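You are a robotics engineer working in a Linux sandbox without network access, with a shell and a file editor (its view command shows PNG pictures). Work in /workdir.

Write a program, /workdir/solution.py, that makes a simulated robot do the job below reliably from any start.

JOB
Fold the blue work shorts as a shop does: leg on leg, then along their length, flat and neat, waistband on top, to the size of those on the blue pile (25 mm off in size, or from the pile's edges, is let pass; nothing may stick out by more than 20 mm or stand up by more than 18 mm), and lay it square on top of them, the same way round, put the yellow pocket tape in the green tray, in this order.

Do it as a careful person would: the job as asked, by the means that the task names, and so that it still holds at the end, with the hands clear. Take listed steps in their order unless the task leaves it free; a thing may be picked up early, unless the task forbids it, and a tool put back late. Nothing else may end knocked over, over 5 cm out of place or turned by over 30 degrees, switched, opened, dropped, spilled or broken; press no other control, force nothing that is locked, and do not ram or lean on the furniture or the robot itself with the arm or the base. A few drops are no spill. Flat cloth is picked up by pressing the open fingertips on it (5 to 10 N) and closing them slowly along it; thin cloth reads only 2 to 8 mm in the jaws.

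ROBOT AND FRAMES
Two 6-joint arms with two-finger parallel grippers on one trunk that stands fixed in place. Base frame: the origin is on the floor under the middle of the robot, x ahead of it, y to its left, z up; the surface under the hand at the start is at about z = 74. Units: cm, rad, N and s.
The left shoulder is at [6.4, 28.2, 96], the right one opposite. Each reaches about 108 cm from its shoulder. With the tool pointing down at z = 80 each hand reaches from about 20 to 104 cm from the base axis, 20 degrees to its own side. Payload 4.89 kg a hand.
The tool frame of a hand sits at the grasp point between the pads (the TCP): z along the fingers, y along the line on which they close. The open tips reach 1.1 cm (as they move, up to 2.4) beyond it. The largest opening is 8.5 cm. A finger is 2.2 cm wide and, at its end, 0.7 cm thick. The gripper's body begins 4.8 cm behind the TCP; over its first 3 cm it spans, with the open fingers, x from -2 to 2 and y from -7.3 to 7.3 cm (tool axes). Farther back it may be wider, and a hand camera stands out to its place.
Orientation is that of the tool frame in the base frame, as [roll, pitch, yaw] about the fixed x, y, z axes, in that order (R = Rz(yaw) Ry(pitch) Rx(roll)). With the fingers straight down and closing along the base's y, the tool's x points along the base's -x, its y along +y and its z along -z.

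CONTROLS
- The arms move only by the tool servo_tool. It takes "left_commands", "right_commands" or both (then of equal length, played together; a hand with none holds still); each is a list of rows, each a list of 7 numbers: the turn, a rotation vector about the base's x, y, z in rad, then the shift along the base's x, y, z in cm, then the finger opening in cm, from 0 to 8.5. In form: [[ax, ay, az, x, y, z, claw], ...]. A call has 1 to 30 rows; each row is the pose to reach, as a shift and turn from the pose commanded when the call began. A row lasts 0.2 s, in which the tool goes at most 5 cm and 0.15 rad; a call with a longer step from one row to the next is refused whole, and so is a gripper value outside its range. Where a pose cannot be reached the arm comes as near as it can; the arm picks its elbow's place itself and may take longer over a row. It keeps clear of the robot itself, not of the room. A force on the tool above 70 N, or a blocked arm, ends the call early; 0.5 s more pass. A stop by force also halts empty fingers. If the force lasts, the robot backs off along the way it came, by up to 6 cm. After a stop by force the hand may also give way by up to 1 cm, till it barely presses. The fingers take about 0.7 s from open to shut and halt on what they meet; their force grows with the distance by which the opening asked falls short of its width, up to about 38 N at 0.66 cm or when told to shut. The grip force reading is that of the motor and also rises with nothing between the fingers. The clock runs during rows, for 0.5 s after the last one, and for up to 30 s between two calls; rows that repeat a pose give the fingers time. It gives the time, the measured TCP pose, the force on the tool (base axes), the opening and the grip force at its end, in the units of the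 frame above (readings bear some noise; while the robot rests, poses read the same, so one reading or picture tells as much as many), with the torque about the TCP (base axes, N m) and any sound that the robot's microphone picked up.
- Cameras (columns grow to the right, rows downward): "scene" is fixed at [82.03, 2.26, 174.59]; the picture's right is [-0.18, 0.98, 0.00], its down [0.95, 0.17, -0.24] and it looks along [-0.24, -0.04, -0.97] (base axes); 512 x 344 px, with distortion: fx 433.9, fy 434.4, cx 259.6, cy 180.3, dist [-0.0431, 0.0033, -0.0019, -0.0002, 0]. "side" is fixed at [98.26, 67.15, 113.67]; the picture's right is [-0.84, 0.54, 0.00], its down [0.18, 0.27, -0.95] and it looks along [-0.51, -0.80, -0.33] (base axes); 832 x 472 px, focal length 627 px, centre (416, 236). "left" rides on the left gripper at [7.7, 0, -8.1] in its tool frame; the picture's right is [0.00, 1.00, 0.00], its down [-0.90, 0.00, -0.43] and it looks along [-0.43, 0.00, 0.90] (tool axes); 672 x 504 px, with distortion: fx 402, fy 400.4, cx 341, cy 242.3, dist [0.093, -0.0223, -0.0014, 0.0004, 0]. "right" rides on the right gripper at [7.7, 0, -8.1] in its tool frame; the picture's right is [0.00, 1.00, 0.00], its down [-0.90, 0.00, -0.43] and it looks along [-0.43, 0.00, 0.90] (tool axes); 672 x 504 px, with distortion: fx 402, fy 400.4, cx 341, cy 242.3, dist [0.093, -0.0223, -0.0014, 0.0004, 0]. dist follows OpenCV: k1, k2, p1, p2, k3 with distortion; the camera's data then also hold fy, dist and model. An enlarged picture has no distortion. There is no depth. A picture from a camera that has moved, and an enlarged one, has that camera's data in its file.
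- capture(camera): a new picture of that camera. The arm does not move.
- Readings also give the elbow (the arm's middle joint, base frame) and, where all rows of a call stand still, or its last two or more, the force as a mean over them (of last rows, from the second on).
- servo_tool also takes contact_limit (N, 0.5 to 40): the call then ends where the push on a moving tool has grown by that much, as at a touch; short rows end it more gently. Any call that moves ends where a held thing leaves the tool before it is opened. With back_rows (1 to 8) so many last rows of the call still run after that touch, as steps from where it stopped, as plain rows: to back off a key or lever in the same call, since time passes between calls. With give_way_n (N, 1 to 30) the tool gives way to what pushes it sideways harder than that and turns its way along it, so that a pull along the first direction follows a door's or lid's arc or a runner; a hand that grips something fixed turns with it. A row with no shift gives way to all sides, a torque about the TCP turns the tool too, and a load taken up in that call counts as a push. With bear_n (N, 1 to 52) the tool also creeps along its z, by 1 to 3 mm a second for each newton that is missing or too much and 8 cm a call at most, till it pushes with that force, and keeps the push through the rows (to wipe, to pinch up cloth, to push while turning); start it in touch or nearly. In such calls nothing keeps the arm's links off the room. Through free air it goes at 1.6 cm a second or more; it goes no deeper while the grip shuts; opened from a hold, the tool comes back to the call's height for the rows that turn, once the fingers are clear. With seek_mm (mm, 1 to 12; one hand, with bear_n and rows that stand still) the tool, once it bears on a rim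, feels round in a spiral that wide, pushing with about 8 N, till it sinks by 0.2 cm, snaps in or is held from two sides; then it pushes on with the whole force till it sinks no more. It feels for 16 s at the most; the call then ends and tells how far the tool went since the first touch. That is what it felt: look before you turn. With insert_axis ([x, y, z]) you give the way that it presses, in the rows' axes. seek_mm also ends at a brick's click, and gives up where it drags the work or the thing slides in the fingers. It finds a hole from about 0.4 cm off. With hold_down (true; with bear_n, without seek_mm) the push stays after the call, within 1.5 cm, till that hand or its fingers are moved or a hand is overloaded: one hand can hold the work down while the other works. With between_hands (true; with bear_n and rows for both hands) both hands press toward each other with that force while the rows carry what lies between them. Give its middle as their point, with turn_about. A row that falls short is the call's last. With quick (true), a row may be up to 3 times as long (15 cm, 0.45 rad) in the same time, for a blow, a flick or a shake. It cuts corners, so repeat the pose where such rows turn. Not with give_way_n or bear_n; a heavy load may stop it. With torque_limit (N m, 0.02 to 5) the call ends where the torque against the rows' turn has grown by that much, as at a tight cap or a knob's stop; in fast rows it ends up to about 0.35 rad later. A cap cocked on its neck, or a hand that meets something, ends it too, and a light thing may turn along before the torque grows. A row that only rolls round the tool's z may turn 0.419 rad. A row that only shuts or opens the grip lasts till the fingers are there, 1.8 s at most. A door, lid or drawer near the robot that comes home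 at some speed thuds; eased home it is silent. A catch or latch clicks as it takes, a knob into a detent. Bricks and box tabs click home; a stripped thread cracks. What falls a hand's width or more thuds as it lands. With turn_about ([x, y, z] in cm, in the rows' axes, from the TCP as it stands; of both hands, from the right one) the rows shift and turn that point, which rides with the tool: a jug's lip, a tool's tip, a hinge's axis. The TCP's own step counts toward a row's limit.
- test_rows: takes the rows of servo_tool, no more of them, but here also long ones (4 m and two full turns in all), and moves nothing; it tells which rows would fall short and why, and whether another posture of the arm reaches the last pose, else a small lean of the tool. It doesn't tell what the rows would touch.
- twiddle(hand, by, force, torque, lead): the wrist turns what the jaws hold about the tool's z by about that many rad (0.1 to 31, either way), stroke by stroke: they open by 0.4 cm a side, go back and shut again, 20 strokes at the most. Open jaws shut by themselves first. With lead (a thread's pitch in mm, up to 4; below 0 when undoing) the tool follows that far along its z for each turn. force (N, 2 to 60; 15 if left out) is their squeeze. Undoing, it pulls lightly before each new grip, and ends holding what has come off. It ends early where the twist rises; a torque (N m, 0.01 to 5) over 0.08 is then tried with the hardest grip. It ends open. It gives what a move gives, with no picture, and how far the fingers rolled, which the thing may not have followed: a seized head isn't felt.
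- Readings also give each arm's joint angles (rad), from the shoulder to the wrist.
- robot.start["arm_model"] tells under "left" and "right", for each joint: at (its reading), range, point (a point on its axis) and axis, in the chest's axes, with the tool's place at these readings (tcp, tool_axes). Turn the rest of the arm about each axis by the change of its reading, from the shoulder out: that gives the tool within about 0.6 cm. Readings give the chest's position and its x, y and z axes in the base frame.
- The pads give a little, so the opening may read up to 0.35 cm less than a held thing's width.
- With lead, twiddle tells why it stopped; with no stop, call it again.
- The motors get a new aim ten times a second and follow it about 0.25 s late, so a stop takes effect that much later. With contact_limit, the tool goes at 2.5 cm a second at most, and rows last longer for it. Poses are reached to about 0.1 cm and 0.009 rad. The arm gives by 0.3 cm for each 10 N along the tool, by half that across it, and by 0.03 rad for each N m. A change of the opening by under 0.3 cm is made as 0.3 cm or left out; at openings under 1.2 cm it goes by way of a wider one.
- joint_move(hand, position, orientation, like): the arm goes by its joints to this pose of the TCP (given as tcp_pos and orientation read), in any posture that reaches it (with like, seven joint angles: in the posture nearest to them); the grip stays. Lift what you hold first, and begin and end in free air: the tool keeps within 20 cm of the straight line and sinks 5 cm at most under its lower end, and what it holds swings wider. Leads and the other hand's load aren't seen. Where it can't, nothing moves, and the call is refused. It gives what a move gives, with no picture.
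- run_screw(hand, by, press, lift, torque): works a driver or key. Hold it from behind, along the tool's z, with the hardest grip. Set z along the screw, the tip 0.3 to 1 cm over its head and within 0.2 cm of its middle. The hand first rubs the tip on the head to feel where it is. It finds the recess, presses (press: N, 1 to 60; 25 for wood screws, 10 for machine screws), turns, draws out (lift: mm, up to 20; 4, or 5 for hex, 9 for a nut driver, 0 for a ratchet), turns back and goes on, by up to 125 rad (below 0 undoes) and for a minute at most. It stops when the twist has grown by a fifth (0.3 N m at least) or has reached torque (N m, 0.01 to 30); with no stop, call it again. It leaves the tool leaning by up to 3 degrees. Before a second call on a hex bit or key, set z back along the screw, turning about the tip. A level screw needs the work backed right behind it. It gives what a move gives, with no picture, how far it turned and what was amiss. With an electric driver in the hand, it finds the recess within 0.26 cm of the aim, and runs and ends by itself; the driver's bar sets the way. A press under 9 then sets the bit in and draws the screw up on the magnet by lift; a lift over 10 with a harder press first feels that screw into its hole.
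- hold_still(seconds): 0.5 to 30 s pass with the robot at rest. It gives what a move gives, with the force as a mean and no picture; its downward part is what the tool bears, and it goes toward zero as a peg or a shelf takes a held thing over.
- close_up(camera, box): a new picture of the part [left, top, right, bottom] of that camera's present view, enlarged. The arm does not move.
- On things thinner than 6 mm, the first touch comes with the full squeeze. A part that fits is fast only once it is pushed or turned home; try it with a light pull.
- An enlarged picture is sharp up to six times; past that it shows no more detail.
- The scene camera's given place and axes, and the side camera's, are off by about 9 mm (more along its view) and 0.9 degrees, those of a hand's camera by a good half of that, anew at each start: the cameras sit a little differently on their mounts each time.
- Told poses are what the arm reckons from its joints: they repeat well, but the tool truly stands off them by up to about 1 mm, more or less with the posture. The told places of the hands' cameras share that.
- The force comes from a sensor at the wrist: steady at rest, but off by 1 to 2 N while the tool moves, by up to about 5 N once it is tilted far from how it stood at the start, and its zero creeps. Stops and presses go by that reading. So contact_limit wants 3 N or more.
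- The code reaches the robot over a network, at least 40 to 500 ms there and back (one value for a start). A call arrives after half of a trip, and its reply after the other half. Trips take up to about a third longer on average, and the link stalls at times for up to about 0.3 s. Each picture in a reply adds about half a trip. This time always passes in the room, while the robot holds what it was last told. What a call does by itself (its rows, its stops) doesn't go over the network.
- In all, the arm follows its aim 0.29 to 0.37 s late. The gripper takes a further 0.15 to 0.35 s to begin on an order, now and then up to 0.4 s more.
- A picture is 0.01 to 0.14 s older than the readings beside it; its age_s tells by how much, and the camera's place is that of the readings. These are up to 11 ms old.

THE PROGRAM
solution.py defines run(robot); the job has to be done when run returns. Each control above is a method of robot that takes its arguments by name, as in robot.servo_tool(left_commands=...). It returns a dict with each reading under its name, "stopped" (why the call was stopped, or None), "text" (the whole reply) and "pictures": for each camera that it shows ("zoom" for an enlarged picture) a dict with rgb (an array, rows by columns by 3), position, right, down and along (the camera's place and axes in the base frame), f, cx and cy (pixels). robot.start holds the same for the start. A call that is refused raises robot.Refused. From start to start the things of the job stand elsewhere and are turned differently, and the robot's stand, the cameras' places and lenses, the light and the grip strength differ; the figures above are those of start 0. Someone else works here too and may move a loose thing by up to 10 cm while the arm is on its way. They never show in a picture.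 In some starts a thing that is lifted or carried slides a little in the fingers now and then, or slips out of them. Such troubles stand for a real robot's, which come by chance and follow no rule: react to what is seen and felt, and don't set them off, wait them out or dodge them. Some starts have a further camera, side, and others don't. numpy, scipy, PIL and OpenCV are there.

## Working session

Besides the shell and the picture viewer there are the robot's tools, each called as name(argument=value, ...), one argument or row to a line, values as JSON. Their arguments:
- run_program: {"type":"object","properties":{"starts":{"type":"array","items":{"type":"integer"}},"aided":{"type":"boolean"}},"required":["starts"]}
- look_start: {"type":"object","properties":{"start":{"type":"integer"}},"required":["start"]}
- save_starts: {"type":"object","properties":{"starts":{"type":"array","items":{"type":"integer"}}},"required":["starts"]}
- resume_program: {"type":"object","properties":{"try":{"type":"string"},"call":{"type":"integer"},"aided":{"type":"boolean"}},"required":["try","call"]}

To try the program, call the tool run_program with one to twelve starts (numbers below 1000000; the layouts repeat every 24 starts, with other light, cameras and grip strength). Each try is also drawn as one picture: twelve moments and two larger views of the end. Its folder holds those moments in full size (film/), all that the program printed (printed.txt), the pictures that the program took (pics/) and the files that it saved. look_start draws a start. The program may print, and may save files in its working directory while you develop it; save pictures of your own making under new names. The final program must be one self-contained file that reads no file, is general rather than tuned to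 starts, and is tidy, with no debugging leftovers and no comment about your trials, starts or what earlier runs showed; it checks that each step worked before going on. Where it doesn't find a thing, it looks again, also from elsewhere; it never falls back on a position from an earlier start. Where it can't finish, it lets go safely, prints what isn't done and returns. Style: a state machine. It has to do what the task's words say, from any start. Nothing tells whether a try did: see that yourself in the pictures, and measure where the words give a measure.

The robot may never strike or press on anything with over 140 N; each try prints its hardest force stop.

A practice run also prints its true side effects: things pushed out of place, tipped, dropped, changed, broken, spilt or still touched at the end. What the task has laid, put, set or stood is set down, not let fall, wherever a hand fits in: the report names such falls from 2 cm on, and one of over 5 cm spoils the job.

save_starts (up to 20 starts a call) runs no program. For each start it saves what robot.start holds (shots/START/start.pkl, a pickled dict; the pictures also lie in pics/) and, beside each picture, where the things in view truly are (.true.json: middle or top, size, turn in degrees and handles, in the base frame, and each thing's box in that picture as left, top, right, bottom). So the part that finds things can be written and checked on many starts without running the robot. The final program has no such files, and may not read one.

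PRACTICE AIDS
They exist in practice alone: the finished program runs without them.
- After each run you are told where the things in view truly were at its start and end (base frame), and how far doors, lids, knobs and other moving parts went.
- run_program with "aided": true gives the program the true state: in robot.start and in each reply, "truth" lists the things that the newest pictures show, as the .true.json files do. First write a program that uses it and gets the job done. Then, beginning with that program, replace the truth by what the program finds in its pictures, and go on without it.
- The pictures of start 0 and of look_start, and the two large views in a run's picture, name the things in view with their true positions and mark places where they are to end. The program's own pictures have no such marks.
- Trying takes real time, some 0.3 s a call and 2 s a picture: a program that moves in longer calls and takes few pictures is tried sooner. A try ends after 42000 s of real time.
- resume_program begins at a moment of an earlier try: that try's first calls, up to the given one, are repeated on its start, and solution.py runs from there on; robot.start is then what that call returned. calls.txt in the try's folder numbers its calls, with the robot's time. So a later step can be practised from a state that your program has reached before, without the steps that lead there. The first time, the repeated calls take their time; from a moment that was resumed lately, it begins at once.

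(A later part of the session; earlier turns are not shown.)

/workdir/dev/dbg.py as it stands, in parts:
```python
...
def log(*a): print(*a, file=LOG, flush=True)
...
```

View /tmp/b.png

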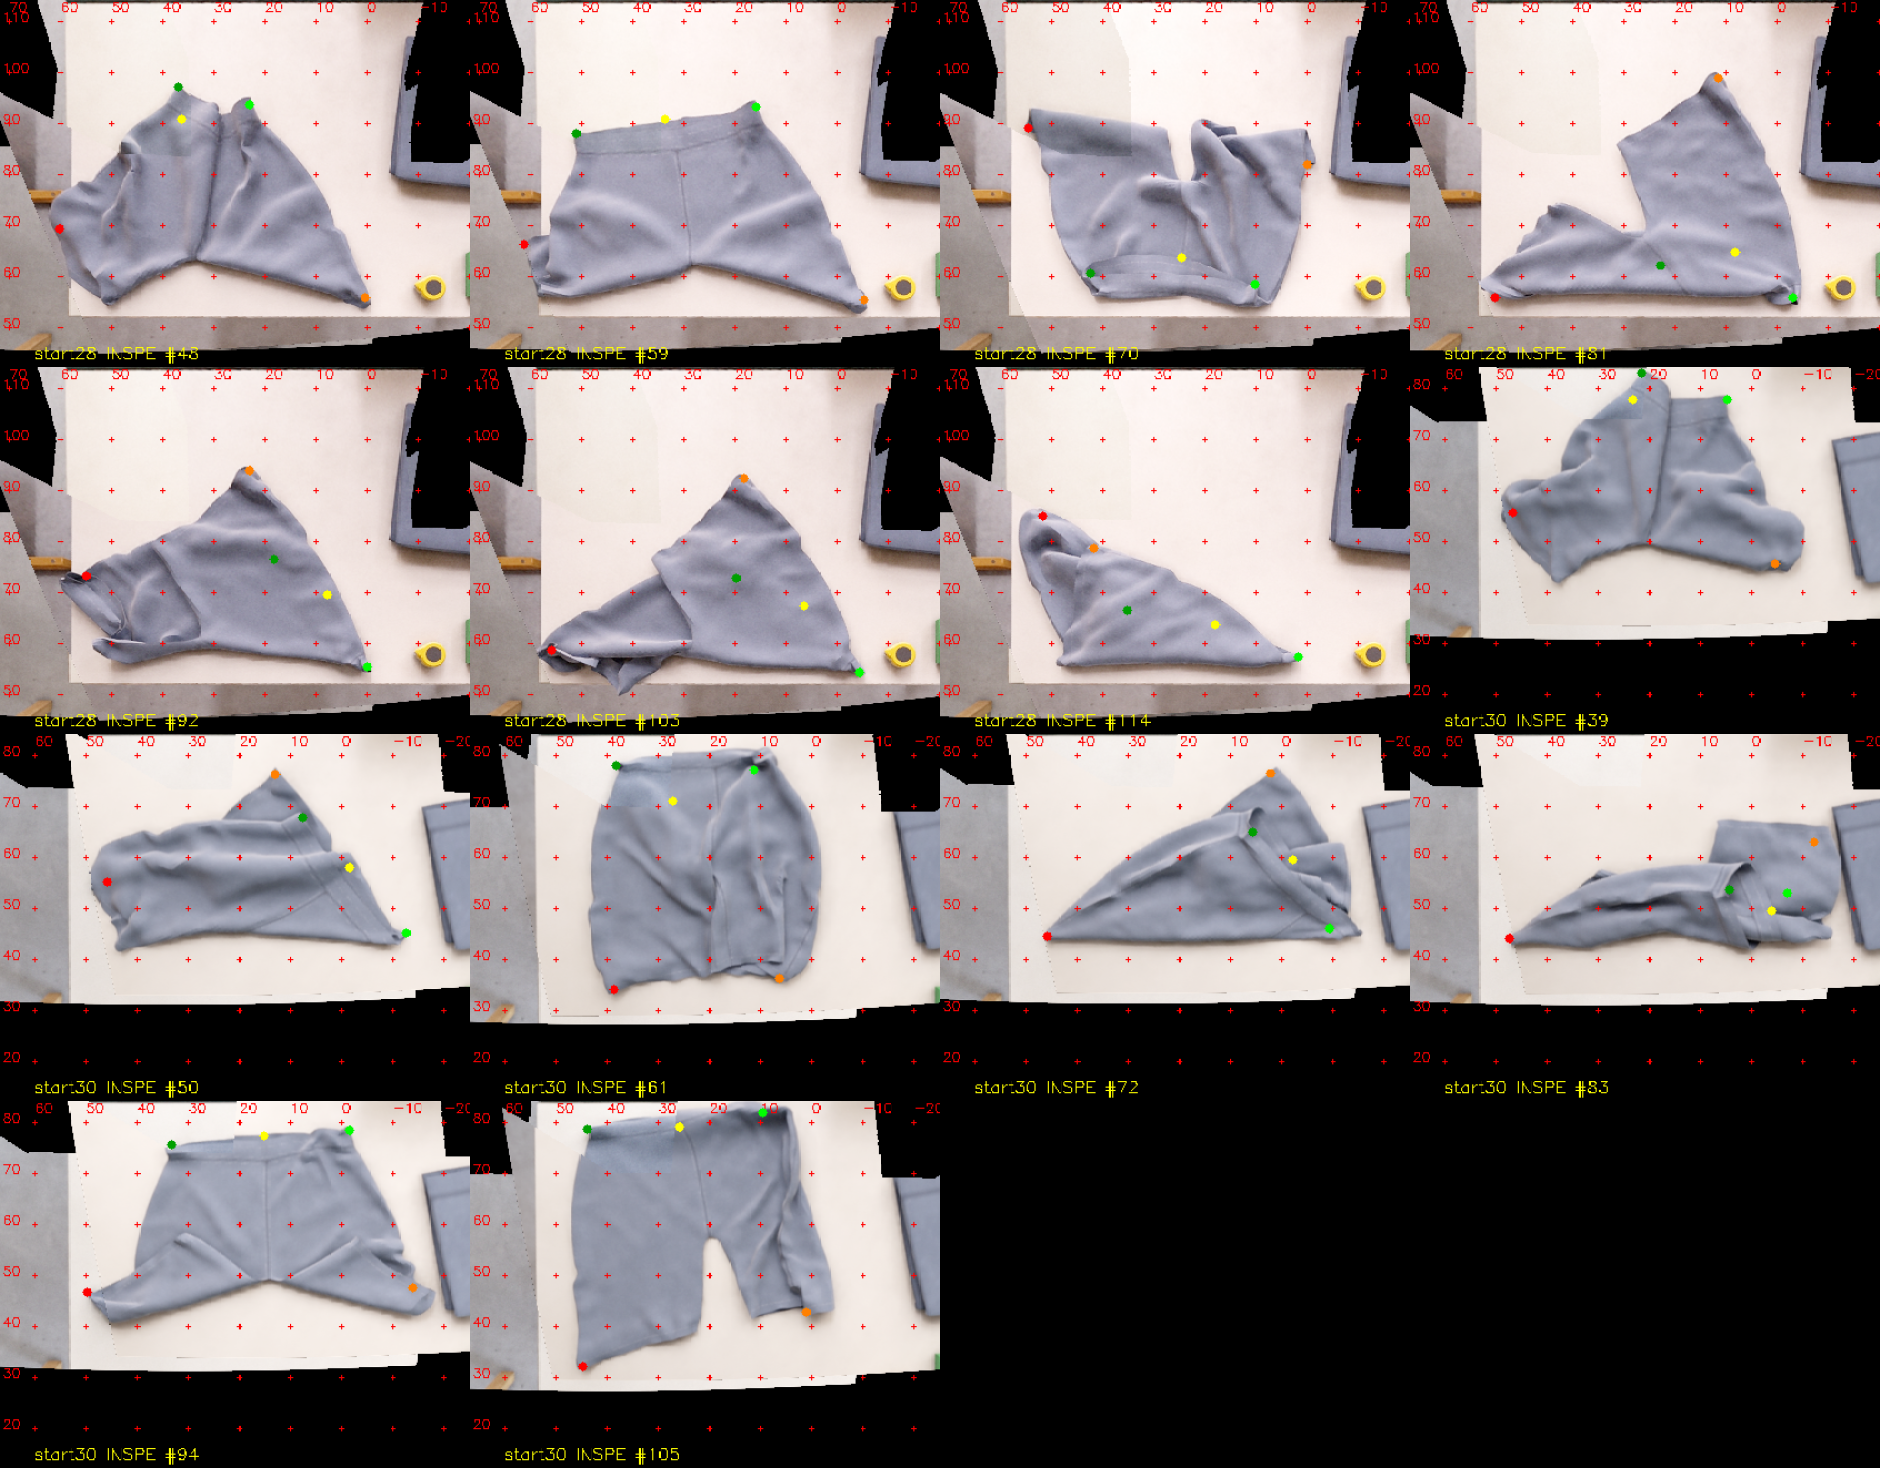

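View /tmp/a.png

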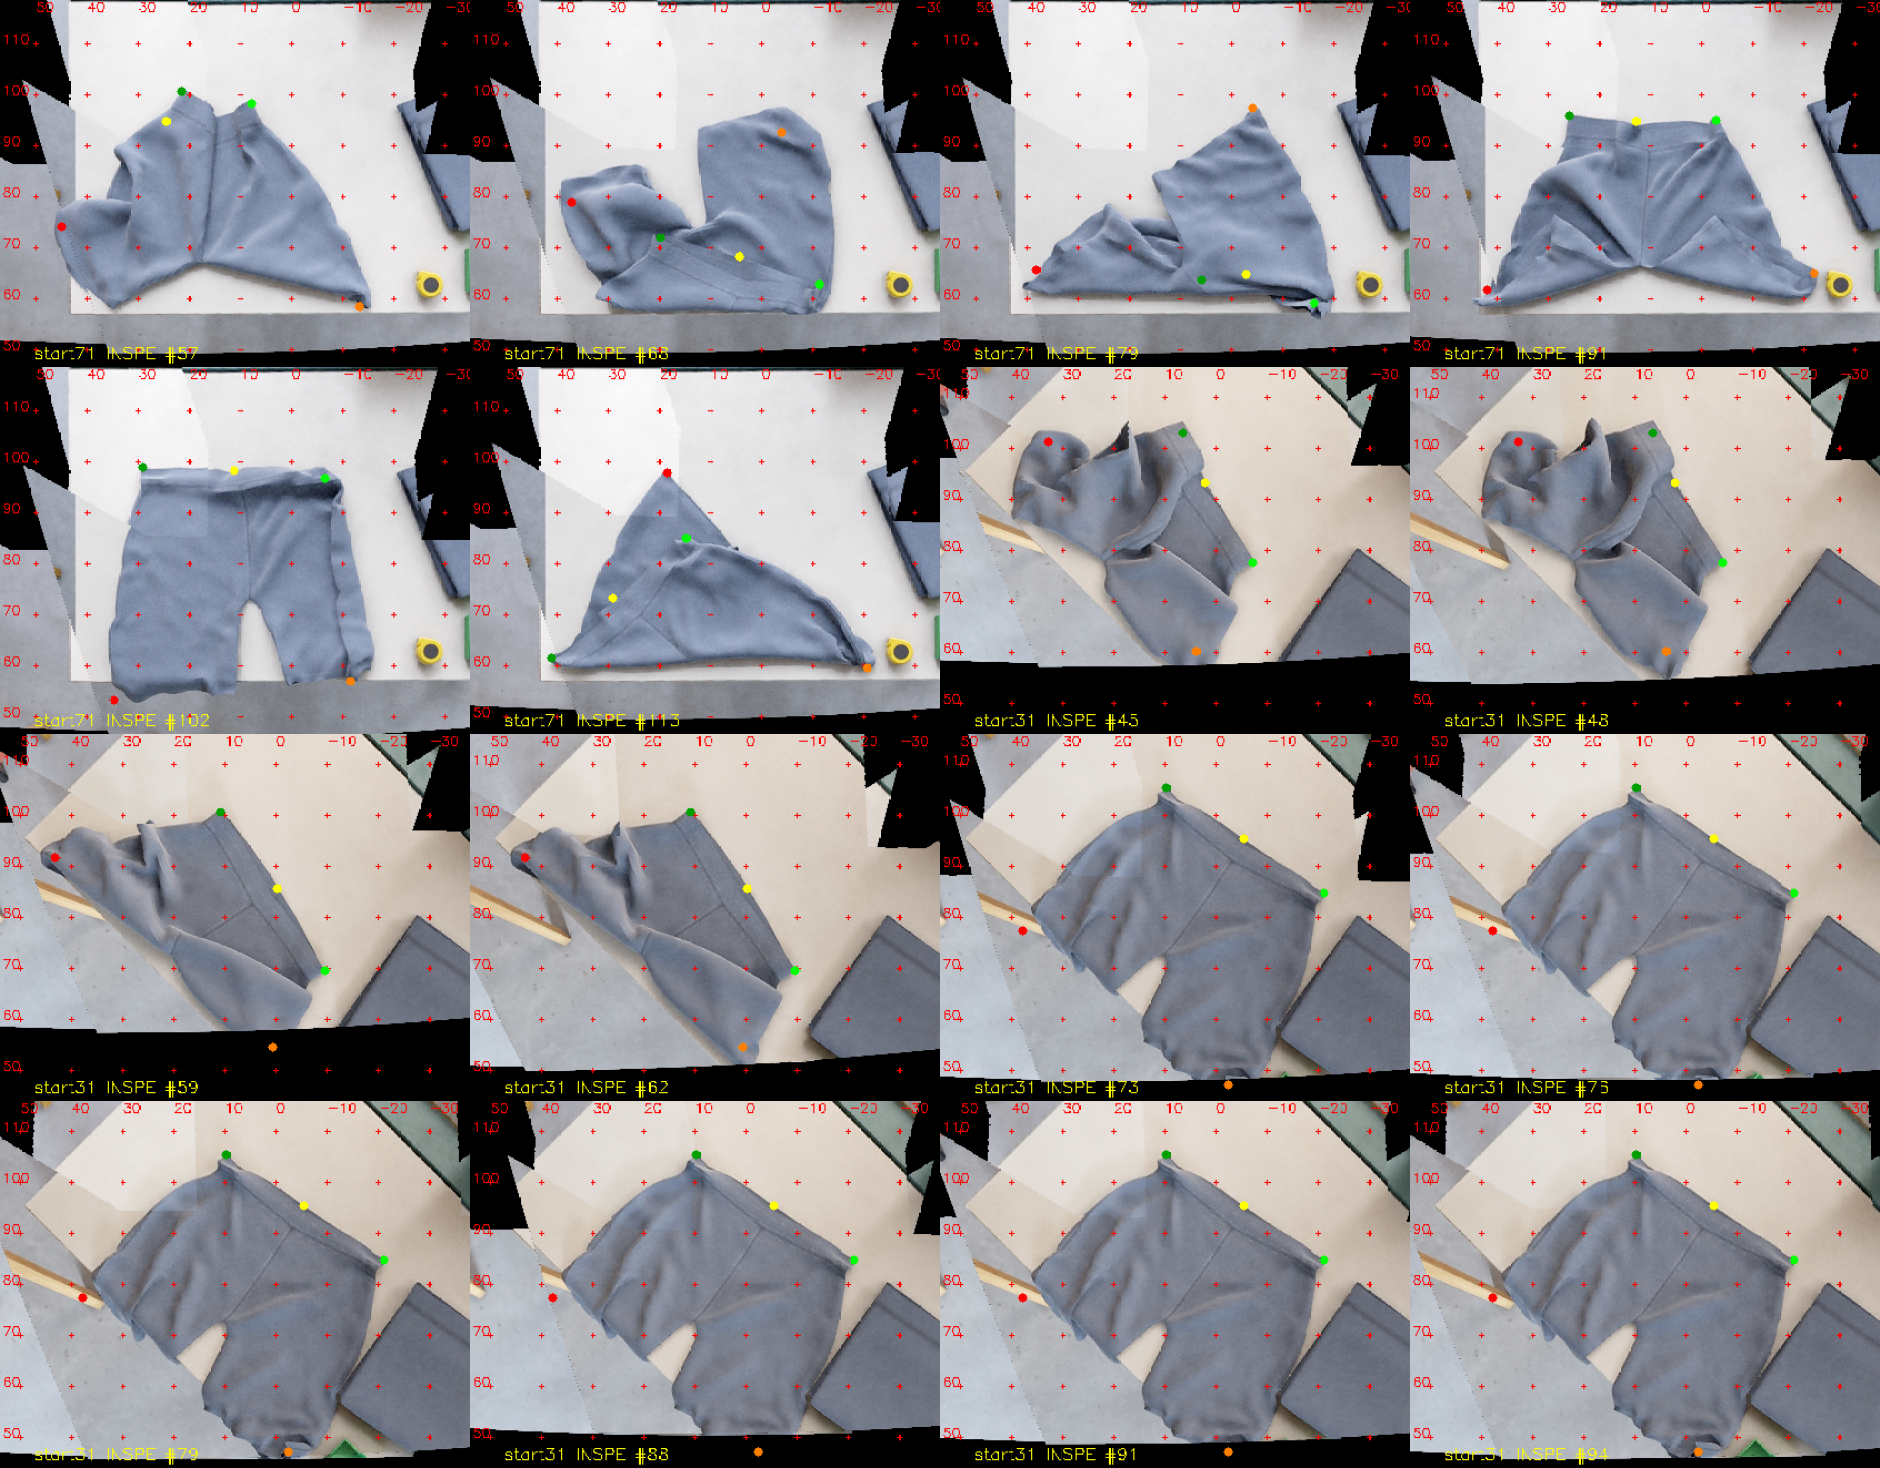

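```bash
cd /workdir; which gcc cc clang g++ tcc rustc go; python3 -c "import numba" ; python3 -c "import mujoco"; pip list 2>/dev/null | head -40; for r in 24 28 30 31 49 71; do grep -E 'wall' runs/014_start$r/log.txt | tail -1 | cut -c1-60; done; awk '/== LEG_ON_LEG/{f=1} f' runs/014_start49/log.txt | head -32 | cut -c1-260; echo; awk '/== REGRIP/{n++} n>=5' runs/014_start71/log.txt | head -24 | cut -c1-260
```

```text
  #124 rows 9 wall 10220 t 349.7  L [91.5 38.4 84.4] F[ 0.1 
  #127 rows 7 wall 10363 t 347.1  L [ 46.  30. 115.] F[-0.2 
  #114 rows 1 wall 9643 t 344.9  L [ 46.   30.  114.9] F[ 0.
  #203 rows 6 wall 8330 t 281.7  L [ 46.  30. 115.] F[-1.   
  #145 rows 6 wall 8199 t 261.4  L [ 46.   29.9 115.1] F[ 0.
  #163 rows 1 wall 9628 t 329.2  L [ 45.9  30.  115. ] F[-0.
== LEG_ON_LEG
  #86 rows 9 wall 6726 t 213.0  L [97.  10.2 76.9] F[-0.3 -0.2  0.6] o4.52 R [75.1 11.4 76.8] F[0.1 0.6 0.3] o4.52
       own [[56.9, 39.0, 75.5], [53.9, -16.6, 75.3], [99.8, -8.9, 74.7], [101.2, 28.2, 75.4]] neck [100.4, 10.3, 74.3] top 77.1 open 0.9
  #87 rows 12 wall 7135 t 222.7  L [97.2 10.1 77. ] F[-0.8  1.2  7.3] o0.85 R [75.3 11.4 76.9] F[-1.2  0.7  6.6] o0.85
       own [[57.7, 38.5, 75.5], [54.3, -15.6, 75.5], [100.8, -7.3, 74.8], [101.5, 26.2, 75.3]] neck [100.5, 10.3, 76.0] top 76.7 open 0.87
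  #88 rows 2 wall 7201 t 224.0  L [97.1 10.2 80.4] F[-0.6  0.3 -0.7] o0.75 R [75.1 11.3 80.3] F[ 0.1  0.3 -0.7] o0.72
       own [[57.9, 38.3, 75.5], [54.4, -15.6, 75.6], [100.9, -6.5, 74.9], [101.6, 25.5, 75.4]] neck [100.3, 10.4, 79.3] top 79.5 open 0.86
  #89 rows 26 wall 7256 t 225.4  L [96.9 10.2 93.8] F[-1.4  1.4 -0.3] o0.75 R [75.1 11.3 92.5] F[-0.1  0.3 -0.6] o0.68
     ! right hand out of reach, approached as far as the arm can: row 3 (row 3: the arm would meet the other arm; short by 1.4 cm and 0.0 rad)
       own [[61.4, 32.6, 75.5], [58.6, -10.3, 75.6], [102.6, 7.1, 74.4], [102.2, 12.6, 75.4]] neck [100.3, 10.5, 92.9] top 93.1 open 0.53
TROUBLE Trouble('an arm fell short')
== trouble
  #90 capture scene trouble
  #91 capture side trouble
== SPREAD
  #92 rows 10 wall 7313 t 227.2 stopped in row 2 (left hand): the arm was blocked (arm near the other arm); the commanded pose is now the meas L [96.8 10.2 93.7] F[-0.2  0.8 -1.1] o0.72 R [75.1 11.3 92.4] F[ 0.4  0.  -0.6] o0.68
     ! left hand out of reach, approached as far as the arm can: row 1 (row 1: the arm would meet the other arm; short by 2.1 cm and 0.122 rad)
     ! right hand out of reach, approached as far as the arm can: row 1 (row 1: the arm would meet the other arm; short by 2.0 cm and 0.122 rad)
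       own [[61.4, 32.4, 75.5], [58.6, -10.3, 75.6], [102.5, 7.2, 74.4], [102.2, 12.3, 75.3]] neck [100.3, 10.5, 92.7] top 92.9 open 0.53
TROUBLE Trouble('stopped in row 2 (left hand): the arm was blocked (arm near the other arm); the commanded pose is now the measured one')
== trouble
  #93 capture scene trouble
  #94 capture side trouble
== SPREAD
  #95 rows 10 wall 7369 t 229.1  L [96.3 10.4 94.4] F[-0.6  0.7 -0.6] o0.72 R [75.1 11.2 92.5] F[-0.2  0.1 -0.4] o0.68
     ! left hand out of reach, approached as far as the arm can: row 1 (row 1: the arm would meet the other arm; short by 2.1 cm and 0.122 rad)
     ! right hand out of reach, approached as far as the arm can: row 1 (row 1: the arm would meet the other arm; short by 2.8 cm and 0.157 rad)
       own [[61.4, 32.4, 75.5], [58.6, -10.3, 75.6], [102.4, 7.6, 75.0], [102.1, 12.2, 76.0]] neck [99.7, 10.9, 93.5] top 93.7 open 0.53
TROUBLE Trouble('an arm fell short')
== trouble
  #96 capture scene trouble
  #97 capture side trouble

== REGRIP
  #115 rows 11 wall 8683 t 284.1  L [94.9 19.  76.8] F[0.1 0.2 0.2] o4.56 R [61.8 37.8 76.8] F[-0.2 -1.4  0.8] o4.56
       own [[97.9, 18.4, 74.4], [59.5, -20.8, 75.2], [85.0, 14.7, 74.5], [61.7, 41.1, 75.9]] neck [73.3, 29.1, 74.5] top 78.5 open 0.52
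  #116 rows 12 wall 8908 t 294.5  L [95.  18.9 76.7] F[-0.9 -0.1  6.7] o0.20 R [61.7 38.1 76.6] F[-1.2 -1.8  7. ] o0.79
       own [[98.2, 18.7, 74.3], [59.5, -20.8, 75.2], [85.3, 14.6, 74.5], [61.6, 41.3, 75.7]] neck [73.4, 29.2, 74.6] top 78.5 open 0.51
  #117 rows 3 wall 8947 t 296.5  L [94.  19.6 80.3] F[-0.3  0.3 -0.5] o0.20 R [62.7 37.3 80.5] F[-0.4 -0.8  0.2] o0.43
       own [[97.4, 18.2, 76.7], [59.5, -20.8, 75.2], [85.3, 14.7, 74.6], [62.3, 40.6, 79.8]] neck [73.4, 29.1, 74.5] top 81.0 open 0.5
== SPREAD
  #118 rows 11 wall 8980 t 298.1  L [92.8 20.7 85. ] F[-0.4 -0.2 -0.7] o0.20 R [66.  30.3 86.1] F[-0.8 -0.7  0.1] o0.43
     ! left hand out of reach, approached as far as the arm can: row 2 (row 2: the arm would meet the other arm; short by 1.0 cm and 0.052 rad)
       own [[96.0, 18.8, 81.2], [59.5, -20.8, 75.2], [85.2, 15.3, 77.5], [64.6, 33.2, 85.1]] neck [73.4, 29.1, 74.5] top 86.7 open 0.47
TROUBLE Trouble('an arm fell short')
== trouble
  #119 capture scene trouble
  #120 capture side trouble
== SPREAD
  #121 rows 12 wall 9017 t 299.6 stopped in row 1 (left hand): the arm was blocked (arm near the other arm); the commanded pose is now the meas L [92.8 20.7 85. ] F[-0.3  0.3 -1. ] o0.20 R [66.  30.3 86.1] F[-0.7 -0.7  0.1] o0.43
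     ! left hand out of reach, approached as far as the arm can: row 1 (row 1: the arm would meet the other arm; short by 2.0 cm and 0.105 rad)
     ! right hand out of reach, approached as far as the arm can: row 1 (row 1: the arm would meet the other arm; short by 3.3 cm and 0.122 rad)
       own [[96.0, 18.8, 81.2], [59.5, -20.8, 75.2], [85.2, 15.3, 77.6], [64.6, 33.3, 85.1]] neck [73.4, 29.1, 74.5] top 86.7 open 0.47
TROUBLE Trouble('stopped in row 1 (left hand): the arm was blocked (arm near the other arm); the commanded pose is now the measured one')
== trouble
  #122 capture scene trouble
  #123 capture side troublewhich: no gcc in (/usr/local/sbin:/usr/local/bin:/usr/sbin:/usr/bin:/sbin:/bin)
which: no cc in (/usr/local/sbin:/usr/local/bin:/usr/sbin:/usr/bin:/sbin:/bin)
which: no clang in (/usr/local/sbin:/usr/local/bin:/usr/sbin:/usr/bin:/sbin:/bin)
which: no g++ in (/usr/local/sbin:/usr/local/bin:/usr/sbin:/usr/bin:/sbin:/bin)
which: no tcc in (/usr/local/sbin:/usr/local/bin:/usr/sbin:/usr/bin:/sbin:/bin)
which: no rustc in (/usr/local/sbin:/usr/local/bin:/usr/sbin:/usr/bin:/sbin:/bin)
which: no go in (/usr/local/sbin:/usr/local/bin:/usr/sbin:/usr/bin:/sbin:/bin)
Traceback (most recent call last):
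  File "<string>", line 1, in <module>
    import numba
ModuleNotFoundError: No module named 'numba'
```

```bash
cd /workdir; awk '/== LEG_ON_LEG/{f=1} f' runs/014_start31/log.txt | head -75 | cut -c1-230; cd dev; cat r15.py r14.py
```

```text
== LEG_ON_LEG
  #96 rows 10 wall 5510 t 171.9  L [74.8  8.5 76.8] F[-0.1  0.5  0.5] o4.47 R [93.  -4.1 76.8] F[ 1.2 -0.2 -0.7] o4.53
       own [[77.4, 37.7, 65.6], [47.3, -2.4, 77.1], [84.7, -21.0, 74.3], [105.5, 9.7, 75.0]] neck [95.5, -5.5, 74.3] top 77.6 open 0.83
  #97 rows 12 wall 5972 t 182.3  L [75.   8.4 76.8] F[0.3 0.5 7.5] o0.57 R [93.4 -4.2 76.9] F[-0.6  0.4  8.3] o0.84
       own [[76.3, 36.6, 65.6], [48.2, -1.8, 77.1], [85.8, -19.7, 74.4], [105.2, 8.2, 75.0]] neck [95.6, -5.5, 75.8] top 77.6 open 0.81
  #98 rows 2 wall 6023 t 183.4  L [74.8  8.7 80.3] F[ 0.6 -0.6 -0.7] o0.48 R [93.1 -4.2 80.2] F[ 1.1  0.4 -1.5] o0.84
       own [[76.3, 36.5, 65.6], [48.6, -1.5, 77.1], [85.8, -18.8, 74.4], [104.6, 7.5, 75.0]] neck [95.4, -5.5, 79.1] top 79.5 open 0.78
  #99 rows 28 wall 6243 t 189.8  L [ 34.4  12.5 116.4] F[ 0.5 -0.7  0.6] o0.48 R [ 34.1  -6.  129.9] F[ 1.2  0.  -2.7] o0.75
       own [[39.9, 11.0, 79.7], [29.1, 12.5, 82.6], [33.5, -17.3, 113.5], [37.4, -16.9, 113.4]] neck [34.2, -8.7, 129.4] top 129.4 open 0.13
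  #100 rows 28 wall 6463 t 196.7  L [86.9 13.7 81.6] F[-0.4 -0.1  0.9] o2.61 R [94.7 -7.1 82.2] F[ 1.4 -0.3 -1.9] o2.61
       own [[55.4, 11.9, 68.1], [53.8, 16.2, 72.0], [82.1, -18.1, 76.4], [84.3, -18.6, 74.7]] neck [98.9, -9.7, 75.4] top 78.3 open 0.43
doubled [101. -10.] -55.0 C [-1.5, 1.5, 75.4] W [-4.2, 20.1, 76.4] [-2.5, 18.6, 74.7] H [-44.1, 24.8, 68.1] [-48.5, 23.6, 72.0] top 78.3 box [[-49.1, 23.7], [-2.5, 18.8], [-1.5, 1.5], [-48.0, 9.4]] twist {'left': -180.0, 'right': 
== CHECK_LEGS
  #101 rows 8 wall 6473 t 199.2  L [ 69.    3.7 117.2] F[ 0.5  0.2 -0.3] o8.49 R [ 64.  -32.4 117.7] F[-0.6 -1.  -0.3] o8.49
       own [[55.4, 11.9, 68.1], [53.8, 16.2, 72.0], [82.1, -18.1, 76.4], [84.3, -18.6, 74.7]] neck [98.9, -9.7, 75.4] top 78.3 open 0.43
  #102 capture left CHECK_LEGS
  #103 capture right CHECK_LEGS
doubled [99.6 -9. ] -57.95249464659719 C [0.2, 0.9, 75.4] W [-1.6, 19.6, 76.4] [-0.0, 18.0, 74.7] H [-41.2, 26.3, 68.1] [-45.7, 25.4, 72.0] top 78.3 box [[-46.2, 25.6], [0.0, 18.2], [0.2, 0.9], [-45.8, 11.2]] twist {'left': -180.0
covers 0.993908193908194 beyond 0.699999988079071 pile [ 57.1 -12. ] -34.371641216918476
  #104 capture side CHECK_LEGS
== FOLD
  #105 rows 9 wall 6518 t 202.3  L [83.2 12.4 76.8] F[-0.5 -0.2  0.7] o6.00 R [65.   0.9 76.8] F[-0.1  0.1  1.3] o6.09
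       own [[55.4, 11.9, 68.2], [53.8, 16.3, 72.1], [82.1, -18.1, 76.4], [84.3, -18.6, 74.7]] neck [98.9, -9.7, 75.4] top 77.8 open 0.43
  #106 rows 12 wall 6803 t 207.1  L [83.4 12.3 76.9] F[-0.4 -0.3  7.3] o0.81 R [65.1  1.  77. ] F[ 1.  -0.1  6.5] o0.75
       own [[53.9, 11.9, 70.8], [55.4, 14.2, 76.5], [80.2, -16.1, 76.6], [82.3, -16.9, 74.9]] neck [97.0, -8.1, 75.8] top 78.0 open 0.39
  #107 rows 2 wall 6876 t 208.2  L [83.2 12.3 80.2] F[-0.8  0.3 -0.3] o0.75 R [64.9  0.8 80.2] F[-0.1  0.2 -1.3] o0.72
       own [[53.8, 11.9, 71.2], [55.8, 13.7, 76.9], [79.8, -15.8, 76.6], [81.9, -16.6, 75.0]] neck [96.7, -7.9, 75.5] top 80.9 open 0.38
== STACK
  #108 rows 28 wall 7132 t 214.6  L [ 66.4 -21.9 109.3] F[ 0.8  0.7 -1.1] o0.72 R [ 56.  -40.8 109.4] F[ 1.6  0.6 -2.3] o0.69
       own [[54.8, -44.8, 89.6], [53.1, -40.7, 90.7], [63.0, -40.6, 84.9], [61.1, -39.1, 82.9]] neck [71.7, -25.5, 82.6] top 109.5 open 0.1
  #109 rows 6 wall 7230 t 216.6  L [ 67.7 -22.8  87.3] F[0.5 1.6 1. ] o0.72 R [ 57.  -41.7  87.4] F[ 2.3 -0.2 -1. ] o0.69
       own [[61.7, -46.0, 74.9], [59.5, -43.5, 77.3], [62.3, -40.8, 77.3], [58.3, -37.7, 78.3]] neck [65.2, -22.3, 77.5] top 87.5 open 0.14
  #110 rows 6 wall 7343 t 218.5  L [ 56.  -14.7  80.1] F[2.  1.7 3.5] o0.72 R [ 43.8 -32.7  80. ] F[ 3.5 -1.9 -0.1] o0.69
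       own [[57.6, -46.3, 78.5], [56.3, -41.5, 77.4], [62.2, -40.8, 77.4], [58.1, -37.5, 78.1]] neck [65.1, -22.2, 77.4] top 81.8 open 0.23
  #111 rows 7 wall 7456 t 221.3  L [ 52.9 -12.6  83.2] F[2.2 2.5 0.4] o2.64 R [ 40.8 -30.5  83.2] F[ 2.9 -0.8 -1.9] o2.61
       own [[57.6, -46.3, 78.4], [56.4, -41.5, 77.4], [62.2, -40.8, 77.4], [58.2, -37.5, 78.1]] neck [65.2, -22.2, 77.4] top 81.8 open 0.23
on pile C [12.5, 3.9, 77.4] W [20.5, 20.9, 77.4] [15.3, 20.5, 78.1] H [19.8, 28.1, 78.4] [16.1, 24.8, 77.4] top 81.8 box [[0.9, 0.6], [0.2, 26.5], [19.8, 28.1], [19.1, 1.7]]
== CHECK_STACK
  #112 rows 9 wall 7469 t 223.9  L [ 44.  46. 116.] F[-0.7  0.1  0.1] o8.52 R [ 63.9 -32.4 113.7] F[-1.4 -0.8  0.5] o8.49
       own [[57.6, -46.3, 78.4], [56.4, -41.5, 77.4], [62.2, -40.8, 77.4], [58.2, -37.5, 78.1]] neck [65.2, -22.2, 77.4] top 81.8 open 0.23
  #113 capture right CHECK_STACK
== PRESS
  #114 rows 30 wall 7642 t 230.8  R [ 54.1 -41.4  80.2] F[-0.3  0.8  8.5] o4.59
       own [[57.7, -46.2, 78.4], [56.3, -41.5, 77.3], [62.2, -40.8, 77.3], [58.3, -37.2, 77.8]] neck [65.2, -22.2, 77.4] top 81.9 open 0.23
  #115 rows 30 wall 7934 t 237.5  R [ 71.2 -25.8  83.3] F[-1.6  0.2  0.1] o4.44
       own [[58.5, -45.7, 78.6], [56.8, -40.7, 77.3], [71.0, -36.3, 81.9], [59.7, -37.3, 78.0]] neck [64.6, -21.8, 77.4] top 84.6 open 0.22
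  #116 rows 18 wall 8098 t 241.9  R [ 69.  -38.8  83.5] F[-0.1  0.1 -0.7] o4.44
       own [[58.5, -45.7, 78.6], [56.8, -40.7, 77.3], [73.3, -38.2, 76.9], [59.7, -37.3, 78.0]] neck [64.9, -21.9, 77.4] top 82.5 open 0.23
on pile C [12.1, 3.8, 77.4] W [28.2, 12.5, 76.9] [16.5, 19.4, 78.0] H [20.2, 27.1, 78.6] [16.0, 23.9, 77.3] top 82.5 box [[1.2, -0.2], [9.6, 27.8], [20.2, 27.1], [18.4, -2.0]]
== CHECK_STACK
  #117 rows 5 wall 8116 t 243.6  L [ 44.   46.1 116. ] F[ 0.1  0.  -0.5] o8.52 R [ 63.9 -32.5 116.8] F[-1.2 -0.9  0. ] o8.49
       own [[58.5, -45.7, 78.6], [56.8, -40.7, 77.3], [73.3, -38.2, 76.9], [59.7, -37.3, 78.0]] neck [64.9, -21.9, 77.4] top 82.5 open 0.23
  #118 capture right CHECK_STACK
truth [{'name': 'blue work shorts', 'centre': [61.6, -28.8, 78.9], 'corners': [[58.2, -12.5, 78.5], [49.3, -40.3, 78.8], [58.5, -45.7, 78.6], [73.4, -20.7, 78.0]], 'top_z': 82.5, 'own_corners': [[58.5, -45.7, 78.6], [56.8, -40.7, 
  #119 rows 6 wall 8127 t 246.0  L [68.5 13.8 95.9] F[0.6 1.1 1.1] o8.52
       own [[58.5, -45.7, 78.6], [56.8, -40.7, 77.3], [73.3, -38.2, 76.9], [59.7, -37.3, 78.0]] neck [64.9, -21.9, 77.4] top 82.5 open 0.23
  #120 rows 2 wall 8132 t 247.3  L [72.5  8.5 92.6] F[0.8 0.8 1.2] o8.52
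       own [[58.5, -45.7, 78.6], [56.8, -40.7, 77.3], [73.3, -38.2, 76.9], [59.7, -37.3, 78.0]] neck [64.9, -21.9, 77.4] top 82.5 open 0.23
  #121 capture left low
  #122 capture side low
== STOW_TAPE
  #123 rows 7 wall 8143 t 249.7  L [ 45.  -18.4  99.7] F[-1.   0.4 -0.5] o8.52 R [ 43.9 -46.  116. ] F[-0.1 -0.2  0.2] o8.49
       own [[58.5, -45.7, 78.6], [56.8, -40.7, 77.3], [73.3, -38.2, 76.9], [59.7, -37.3, 78.0]] neck [64.9, -21.9, 77.4] top 82.5 open 0.23
  #124 capture left STOW_TAPE
TROUBLE Trouble('no view of that place')
== trouble
  #125 capture scene trouble
  #126 capture side trouble
== STOW_TAPE
  #127 rows 2 wall 8151 t 251.2  L [ 45.  -18.2  99.7] F[-1.9  0.  -0.3] o8.52 R [ 44. -46. 116.] F[ 0.5 -0.2  0.1] o8.49
       own [[58.5, -45.7, 78.6], [56.8, -40.7, 77.3], [73.3, -38.2, 76.9], [59.7, -37.3, 78.0]] neck [64.9, -21.9, 77.4] top 82.5 open 0.23
  #128 capture left STOW_TAPE
TROUBLE Trouble('no view of that place')
== trouble
  #129 capture scene trouble
from r12 import *
ims=[]
for r in sys.argv[1].split(','):
    L=[l for l in open(f'/workdir/runs/{r}/log.txt') if l.startswith('covers')][-1]; v=[float(x) for x in re.findall(r'-?\d+\.?\d*',L[L.index('pile'):])]; P=Frame(v[:2],v[2])
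    for g in groups(r):
        if g[0]['tag'] not in ('CHECK_STACK','end','pat','PRESS'): continue
        for p in g:
            if p['camera']!='right': continue
            k=11; A,B=np.meshgrid(33-np.arange(40*k)/k,-6+np.arange(42*k)/k,indexing='ij'); XY=P.place(np.dstack([A,B]))
            pix,d=project(p,np.dstack([XY,np.full(A.shape,78.0)])); im=cv2.remap(p['rgb'],pix,None,cv2.INTER_CUBIC)
            im=np.ascontiguousarray((255*(1-np.exp(-2.5*im/255.))/(1-np.exp(-2.5))).astype(np.uint8)[...,::-1])
            cv2.polylines(im,[np.int32([( (b+6)*k,(33-a)*k) for a,b in PILE_OUTLINE])],True,(0,255,0),1)
            cv2.putText(im,'%s %s #%d'%(r[4:],g[0]['tag'],p['n']),(30,im.shape[0]-8),0,0.5,(0,0,255),1); ims.append(im)
cv2.imwrite('/tmp/a.png',mont(ims,4,462))
from r12 import *
ims=[]
for r in sys.argv[1].split(','):
    G=groups(r)
    for i,g in enumerate(G):
        ps=[p for p in g if p['camera'] in HANDS]
        if not ps: continue
        if g[0]['tag']=='CHECK_LEGS': ps=ps[:1]
        elif not (g[0]['tag']=='INSPECT' and i+1<len(G) and G[i+1][0]['tag']=='CHECK_LEGS'): continue
        im=zoom(ps,(77,12),(33,36),74.7,6.5,2.5)
        cv2.putText(im,'%s %s #%d'%(r[4:],g[0]['tag'],g[0]['n']),(30,im.shape[0]-8),0,0.5,(0,255,255),1); ims.append(im)
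cv2.imwrite('/tmp/a.png',mont(ims,4,468))
```

```bash
cd /workdir; cat > dev/s2.py <<'E'
import re,sys,collections
for r in sys.argv[1].split(','):
    tot=collections.defaultdict(lambda:[0,0,0]); pw=pt=0; tag=''; k=0; out=[]
    for l in open(f'/workdir/runs/{r}/log.txt'):
        if l.startswith('=='): tag=l.split()[1]; k=0
        m=re.match(r'  #(\d+) rows (\d+) wall (\d+) t ([\d.]+)',l)
        if m:
            w,t=float(m[3]),float(m[4]); k+=1; e=tot[tag,k]; e[0]+=1; e[1]+=w-pw; e[2]+=t-pt
            if m[2]=='12' and tag in('REGRIP','OPEN_OUT','LEG_ON_LEG','FOLD','LIFT_HEAP','TAKE_TAIL'): out.append('%s %.1f/%.0f'%(tag[:4],t-pt,w-pw))
            pw,pt=w,t
    print(r,out)
    if len(sys.argv)>2:
        for (tag,k),e in tot.items(): print('  ',tag,k,'n',e[0],'wall %.0f t %.1f'%(e[1]/e[0],e[2]/e[0]))
E
python3 dev/s2.py 014_start24 v; python3 dev/s2.py 014_start28,014_start30,014_start31,014_start49,014_start71; head -c 1500 runs/014_start24/calls.txt; ls runs/014_start24 | head -20
```

```text
014_start24 ['LIFT 8.4/670', 'TAKE 9.6/378', 'REGR 10.2/459', 'REGR 8.5/399', 'REGR 10.5/369', 'OPEN 11.0/508', 'REGR 4.3/176', 'OPEN 5.0/163', 'LEG_ 9.1/221', 'LEG_ 5.3/133']
   SURVEY 1 n 1 wall 5 t 1.8
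   SURVEY 2 n 1 wall 9 t 2.0
   CALIBRATE 1 n 1 wall 15 t 3.3
   CALIBRATE 2 n 1 wall 12 t 2.9
   PARK_TAPE 1 n 1 wall 17 t 3.3
   PARK_TAPE 2 n 1 wall 12 t 2.4
   PARK_TAPE 3 n 1 wall 9 t 2.6
   PARK_TAPE 4 n 1 wall 8 t 1.6
   PARK_TAPE 5 n 1 wall 19 t 4.0
   PARK_TAPE 6 n 1 wall 8 t 1.9
   PARK_TAPE 7 n 1 wall 7 t 2.0
   INSPECT 1 n 8 wall 10 t 2.5
   LIFT_HEAP 1 n 1 wall 51 t 3.3
   LIFT_HEAP 2 n 1 wall 670 t 8.4
   LIFT_HEAP 3 n 1 wall 102 t 1.2
   TAKE_TAIL 1 n 1 wall 433 t 7.2
   TAKE_TAIL 2 n 1 wall 96 t 2.6
   TAKE_TAIL 3 n 1 wall 97 t 2.5
   TAKE_TAIL 4 n 1 wall 378 t 9.6
   TAKE_TAIL 5 n 1 wall 73 t 2.0
   SPREAD 1 n 5 wall 104 t 2.8
   SPREAD 2 n 5 wall 139 t 4.0
   SPREAD 3 n 5 wall 163 t 4.3
   SPREAD 4 n 5 wall 204 t 5.2
   SPREAD 5 n 5 wall 41 t 1.6
   REGRIP 1 n 4 wall 36 t 3.7
   REGRIP 2 n 4 wall 351 t 8.4
   REGRIP 3 n 4 wall 82 t 2.0
   OPEN_OUT 1 n 2 wall 36 t 3.6
   OPEN_OUT 2 n 2 wall 336 t 8.0
   OPEN_OUT 3 n 2 wall 50 t 1.4
   OPEN_OUT 4 n 2 wall 117 t 4.7
   OPEN_OUT 5 n 2 wall 76 t 2.9
   OPEN_OUT 6 n 2 wall 125 t 5.0
   OPEN_OUT 7 n 2 wall 89 t 3.9
   OPEN_OUT 8 n 2 wall 27 t 1.2
   LEG_ON_LEG 1 n 2 wall 26 t 3.8
   LEG_ON_LEG 2 n 2 wall 177 t 7.2
   LEG_ON_LEG 3 n 2 wall 42 t 1.8
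   LEG_ON_LEG 4 n 2 wall 135 t 6.2
   LEG_ON_LEG 5 n 2 wall 247 t 7.6
   CHECK_LEGS 1 n 3 wall 7 t 1.8
014_start28 ['LIFT 4.8/333', 'TAKE 4.8/223', 'TAKE 6.0/311', 'REGR 10.2/542', 'REGR 10.0/378', 'REGR 5.7/229', 'REGR 9.8/427', 'REGR 8.7/332', 'REGR 9.4/247', 'LIFT 14.1/260', 'TAKE 4.6/187']
014_start30 ['LIFT 9.5/679', 'TAKE 5.0/206', 'REGR 9.6/500', 'OPEN 9.6/467', 'REGR 9.2/345', 'REGR 6.4/236', 'REGR 9.5/327', 'OPEN 6.4/139', 'REGR 4.1/101']
014_start31 ['LIFT 9.3/636', 'TAKE 7.2/352', 'REGR 9.8/536', 'OPEN 10.3/451', 'LEG_ 10.4/462', 'FOLD 4.8/285']
014_start49 ['LIFT 9.5/684', 'LIFT 5.1/270', 'TAKE 8.3/384', 'REGR 4.6/226', 'REGR 9.9/422', 'OPEN 9.4/359', 'LEG_ 9.7/409']
014_start71 ['LIFT 3.4/242', 'TAKE 9.6/485', 'TAKE 3.8/202', 'REGR 9.8/553', 'REGR 4.6/227', 'REGR 4.6/157', 'OPEN 9.2/391', 'REGR 9.2/352', 'REGR 10.4/225']
1 1.8 s servo_tool
2 1.9 s capture
3 2.2 s capture
4 3.8 s servo_tool
5 3.9 s capture
6 4.2 s capture
7 7.1 s servo_tool
8 7.2 s capture
9 7.5 s capture
10 10.0 s servo_tool
11 10.2 s capture
12 10.5 s capture
13 13.3 s servo_tool
14 13.5 s capture
15 15.7 s servo_tool
16 18.3 s servo_tool
17 19.9 s servo_tool
18 23.9 s servo_tool
19 25.8 s servo_tool
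20 27.8 s servo_tool
21 30.4 s servo_tool
22 30.6 s capture
23 30.9 s capture
24 33.7 s servo_tool
25 42.1 s servo_tool
26 43.3 s servo_tool
27 50.5 s servo_tool
28 53.1 s servo_tool
29 53.2 s capture
30 55.6 s servo_tool
31 65.2 s servo_tool
32 67.2 s servo_tool
33 70.6 s servo_tool
34 74.1 s servo_tool
35 78.5 s servo_tool
36 86.9 s servo_tool
37 89.1 s servo_tool
38 91.3 s servo_tool
39 91.5 s capture
40 91.8 s capture
41 94.9 s servo_tool
42 105.1 s servo_tool
43 107.2 s servo_tool
44 109.5 s servo_tool
45 114.7 s servo_tool
46 118.9 s servo_tool
47 123.0 s servo_tool
48 124.2 s servo_tool
49 126.5 s servo_tool
50 126.7 s capture
51 126.9 s capture
52 130.3 s servo_tool
53 138.8 s servo_tool
54 140.9 s servo_tool
55 143.5 s servo_tool
56 146.6 s servo_tool
57 150.8 s servo_tool
58 155.5 s servo_tool
59 156.7 s servo_tool
60 159.2 s servo_tool
61 159.3 s capture
62 159.6 s capture
63 163.0 s servo_tool
64 173.5 s servo_tool
65 175.6 s servo_tool
66 178.8 s servo_tool
67 183.1 s servo_tool
68 187.4 s servo_tool
69 191.4 s servo_tool
70 193.6 s servo_tool
71 196.0 s servo_tool
72 196.2 s capture
73 196.5 s capture
74 199.8 s secalls.txt
cap002.pkl
cap003.pkl
cap005.pkl
cap006.pkl
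cap008.pkl
cap009.pkl
cap011.pkl
cap012.pkl
cap014.pkl
cap022.pkl
cap023.pkl
cap029.pkl
cap039.pkl
cap040.pkl
cap050.pkl
cap051.pkl
cap061.pkl
cap062.pkl
cap072.pkl
```

```bash
cd /workdir/dev; python3 r15.py 014_start31,012_start36 2>&1 | tail -3; ls ../runs; cp /tmp/a.png /tmp/b.png; python3 r14.py 014_start24,014_start31
```

```text
002_start1
004_start3
005_start15
005_start3
005_start9
006_start0
006_start1
006_start11
006_start17
006_start2
006_start22
006_start23
006_start5
006_start6
006_start7
006_start8
006_start9
007_start12
007_start13
007_start15
007_start16
007_start19
007_start3
008_start13
008_start15
008_start3
009_start12
009_start13
009_start15
009_start17
009_start21
009_start3
010_start25
010_start29
010_start34
010_start36
010_start43
010_start47
011_start25
011_start29
011_start34
011_start36
011_start43
011_start47
012_start36
013_start36
014_start24
014_start28
014_start30
014_start31
014_start49
014_start71
```

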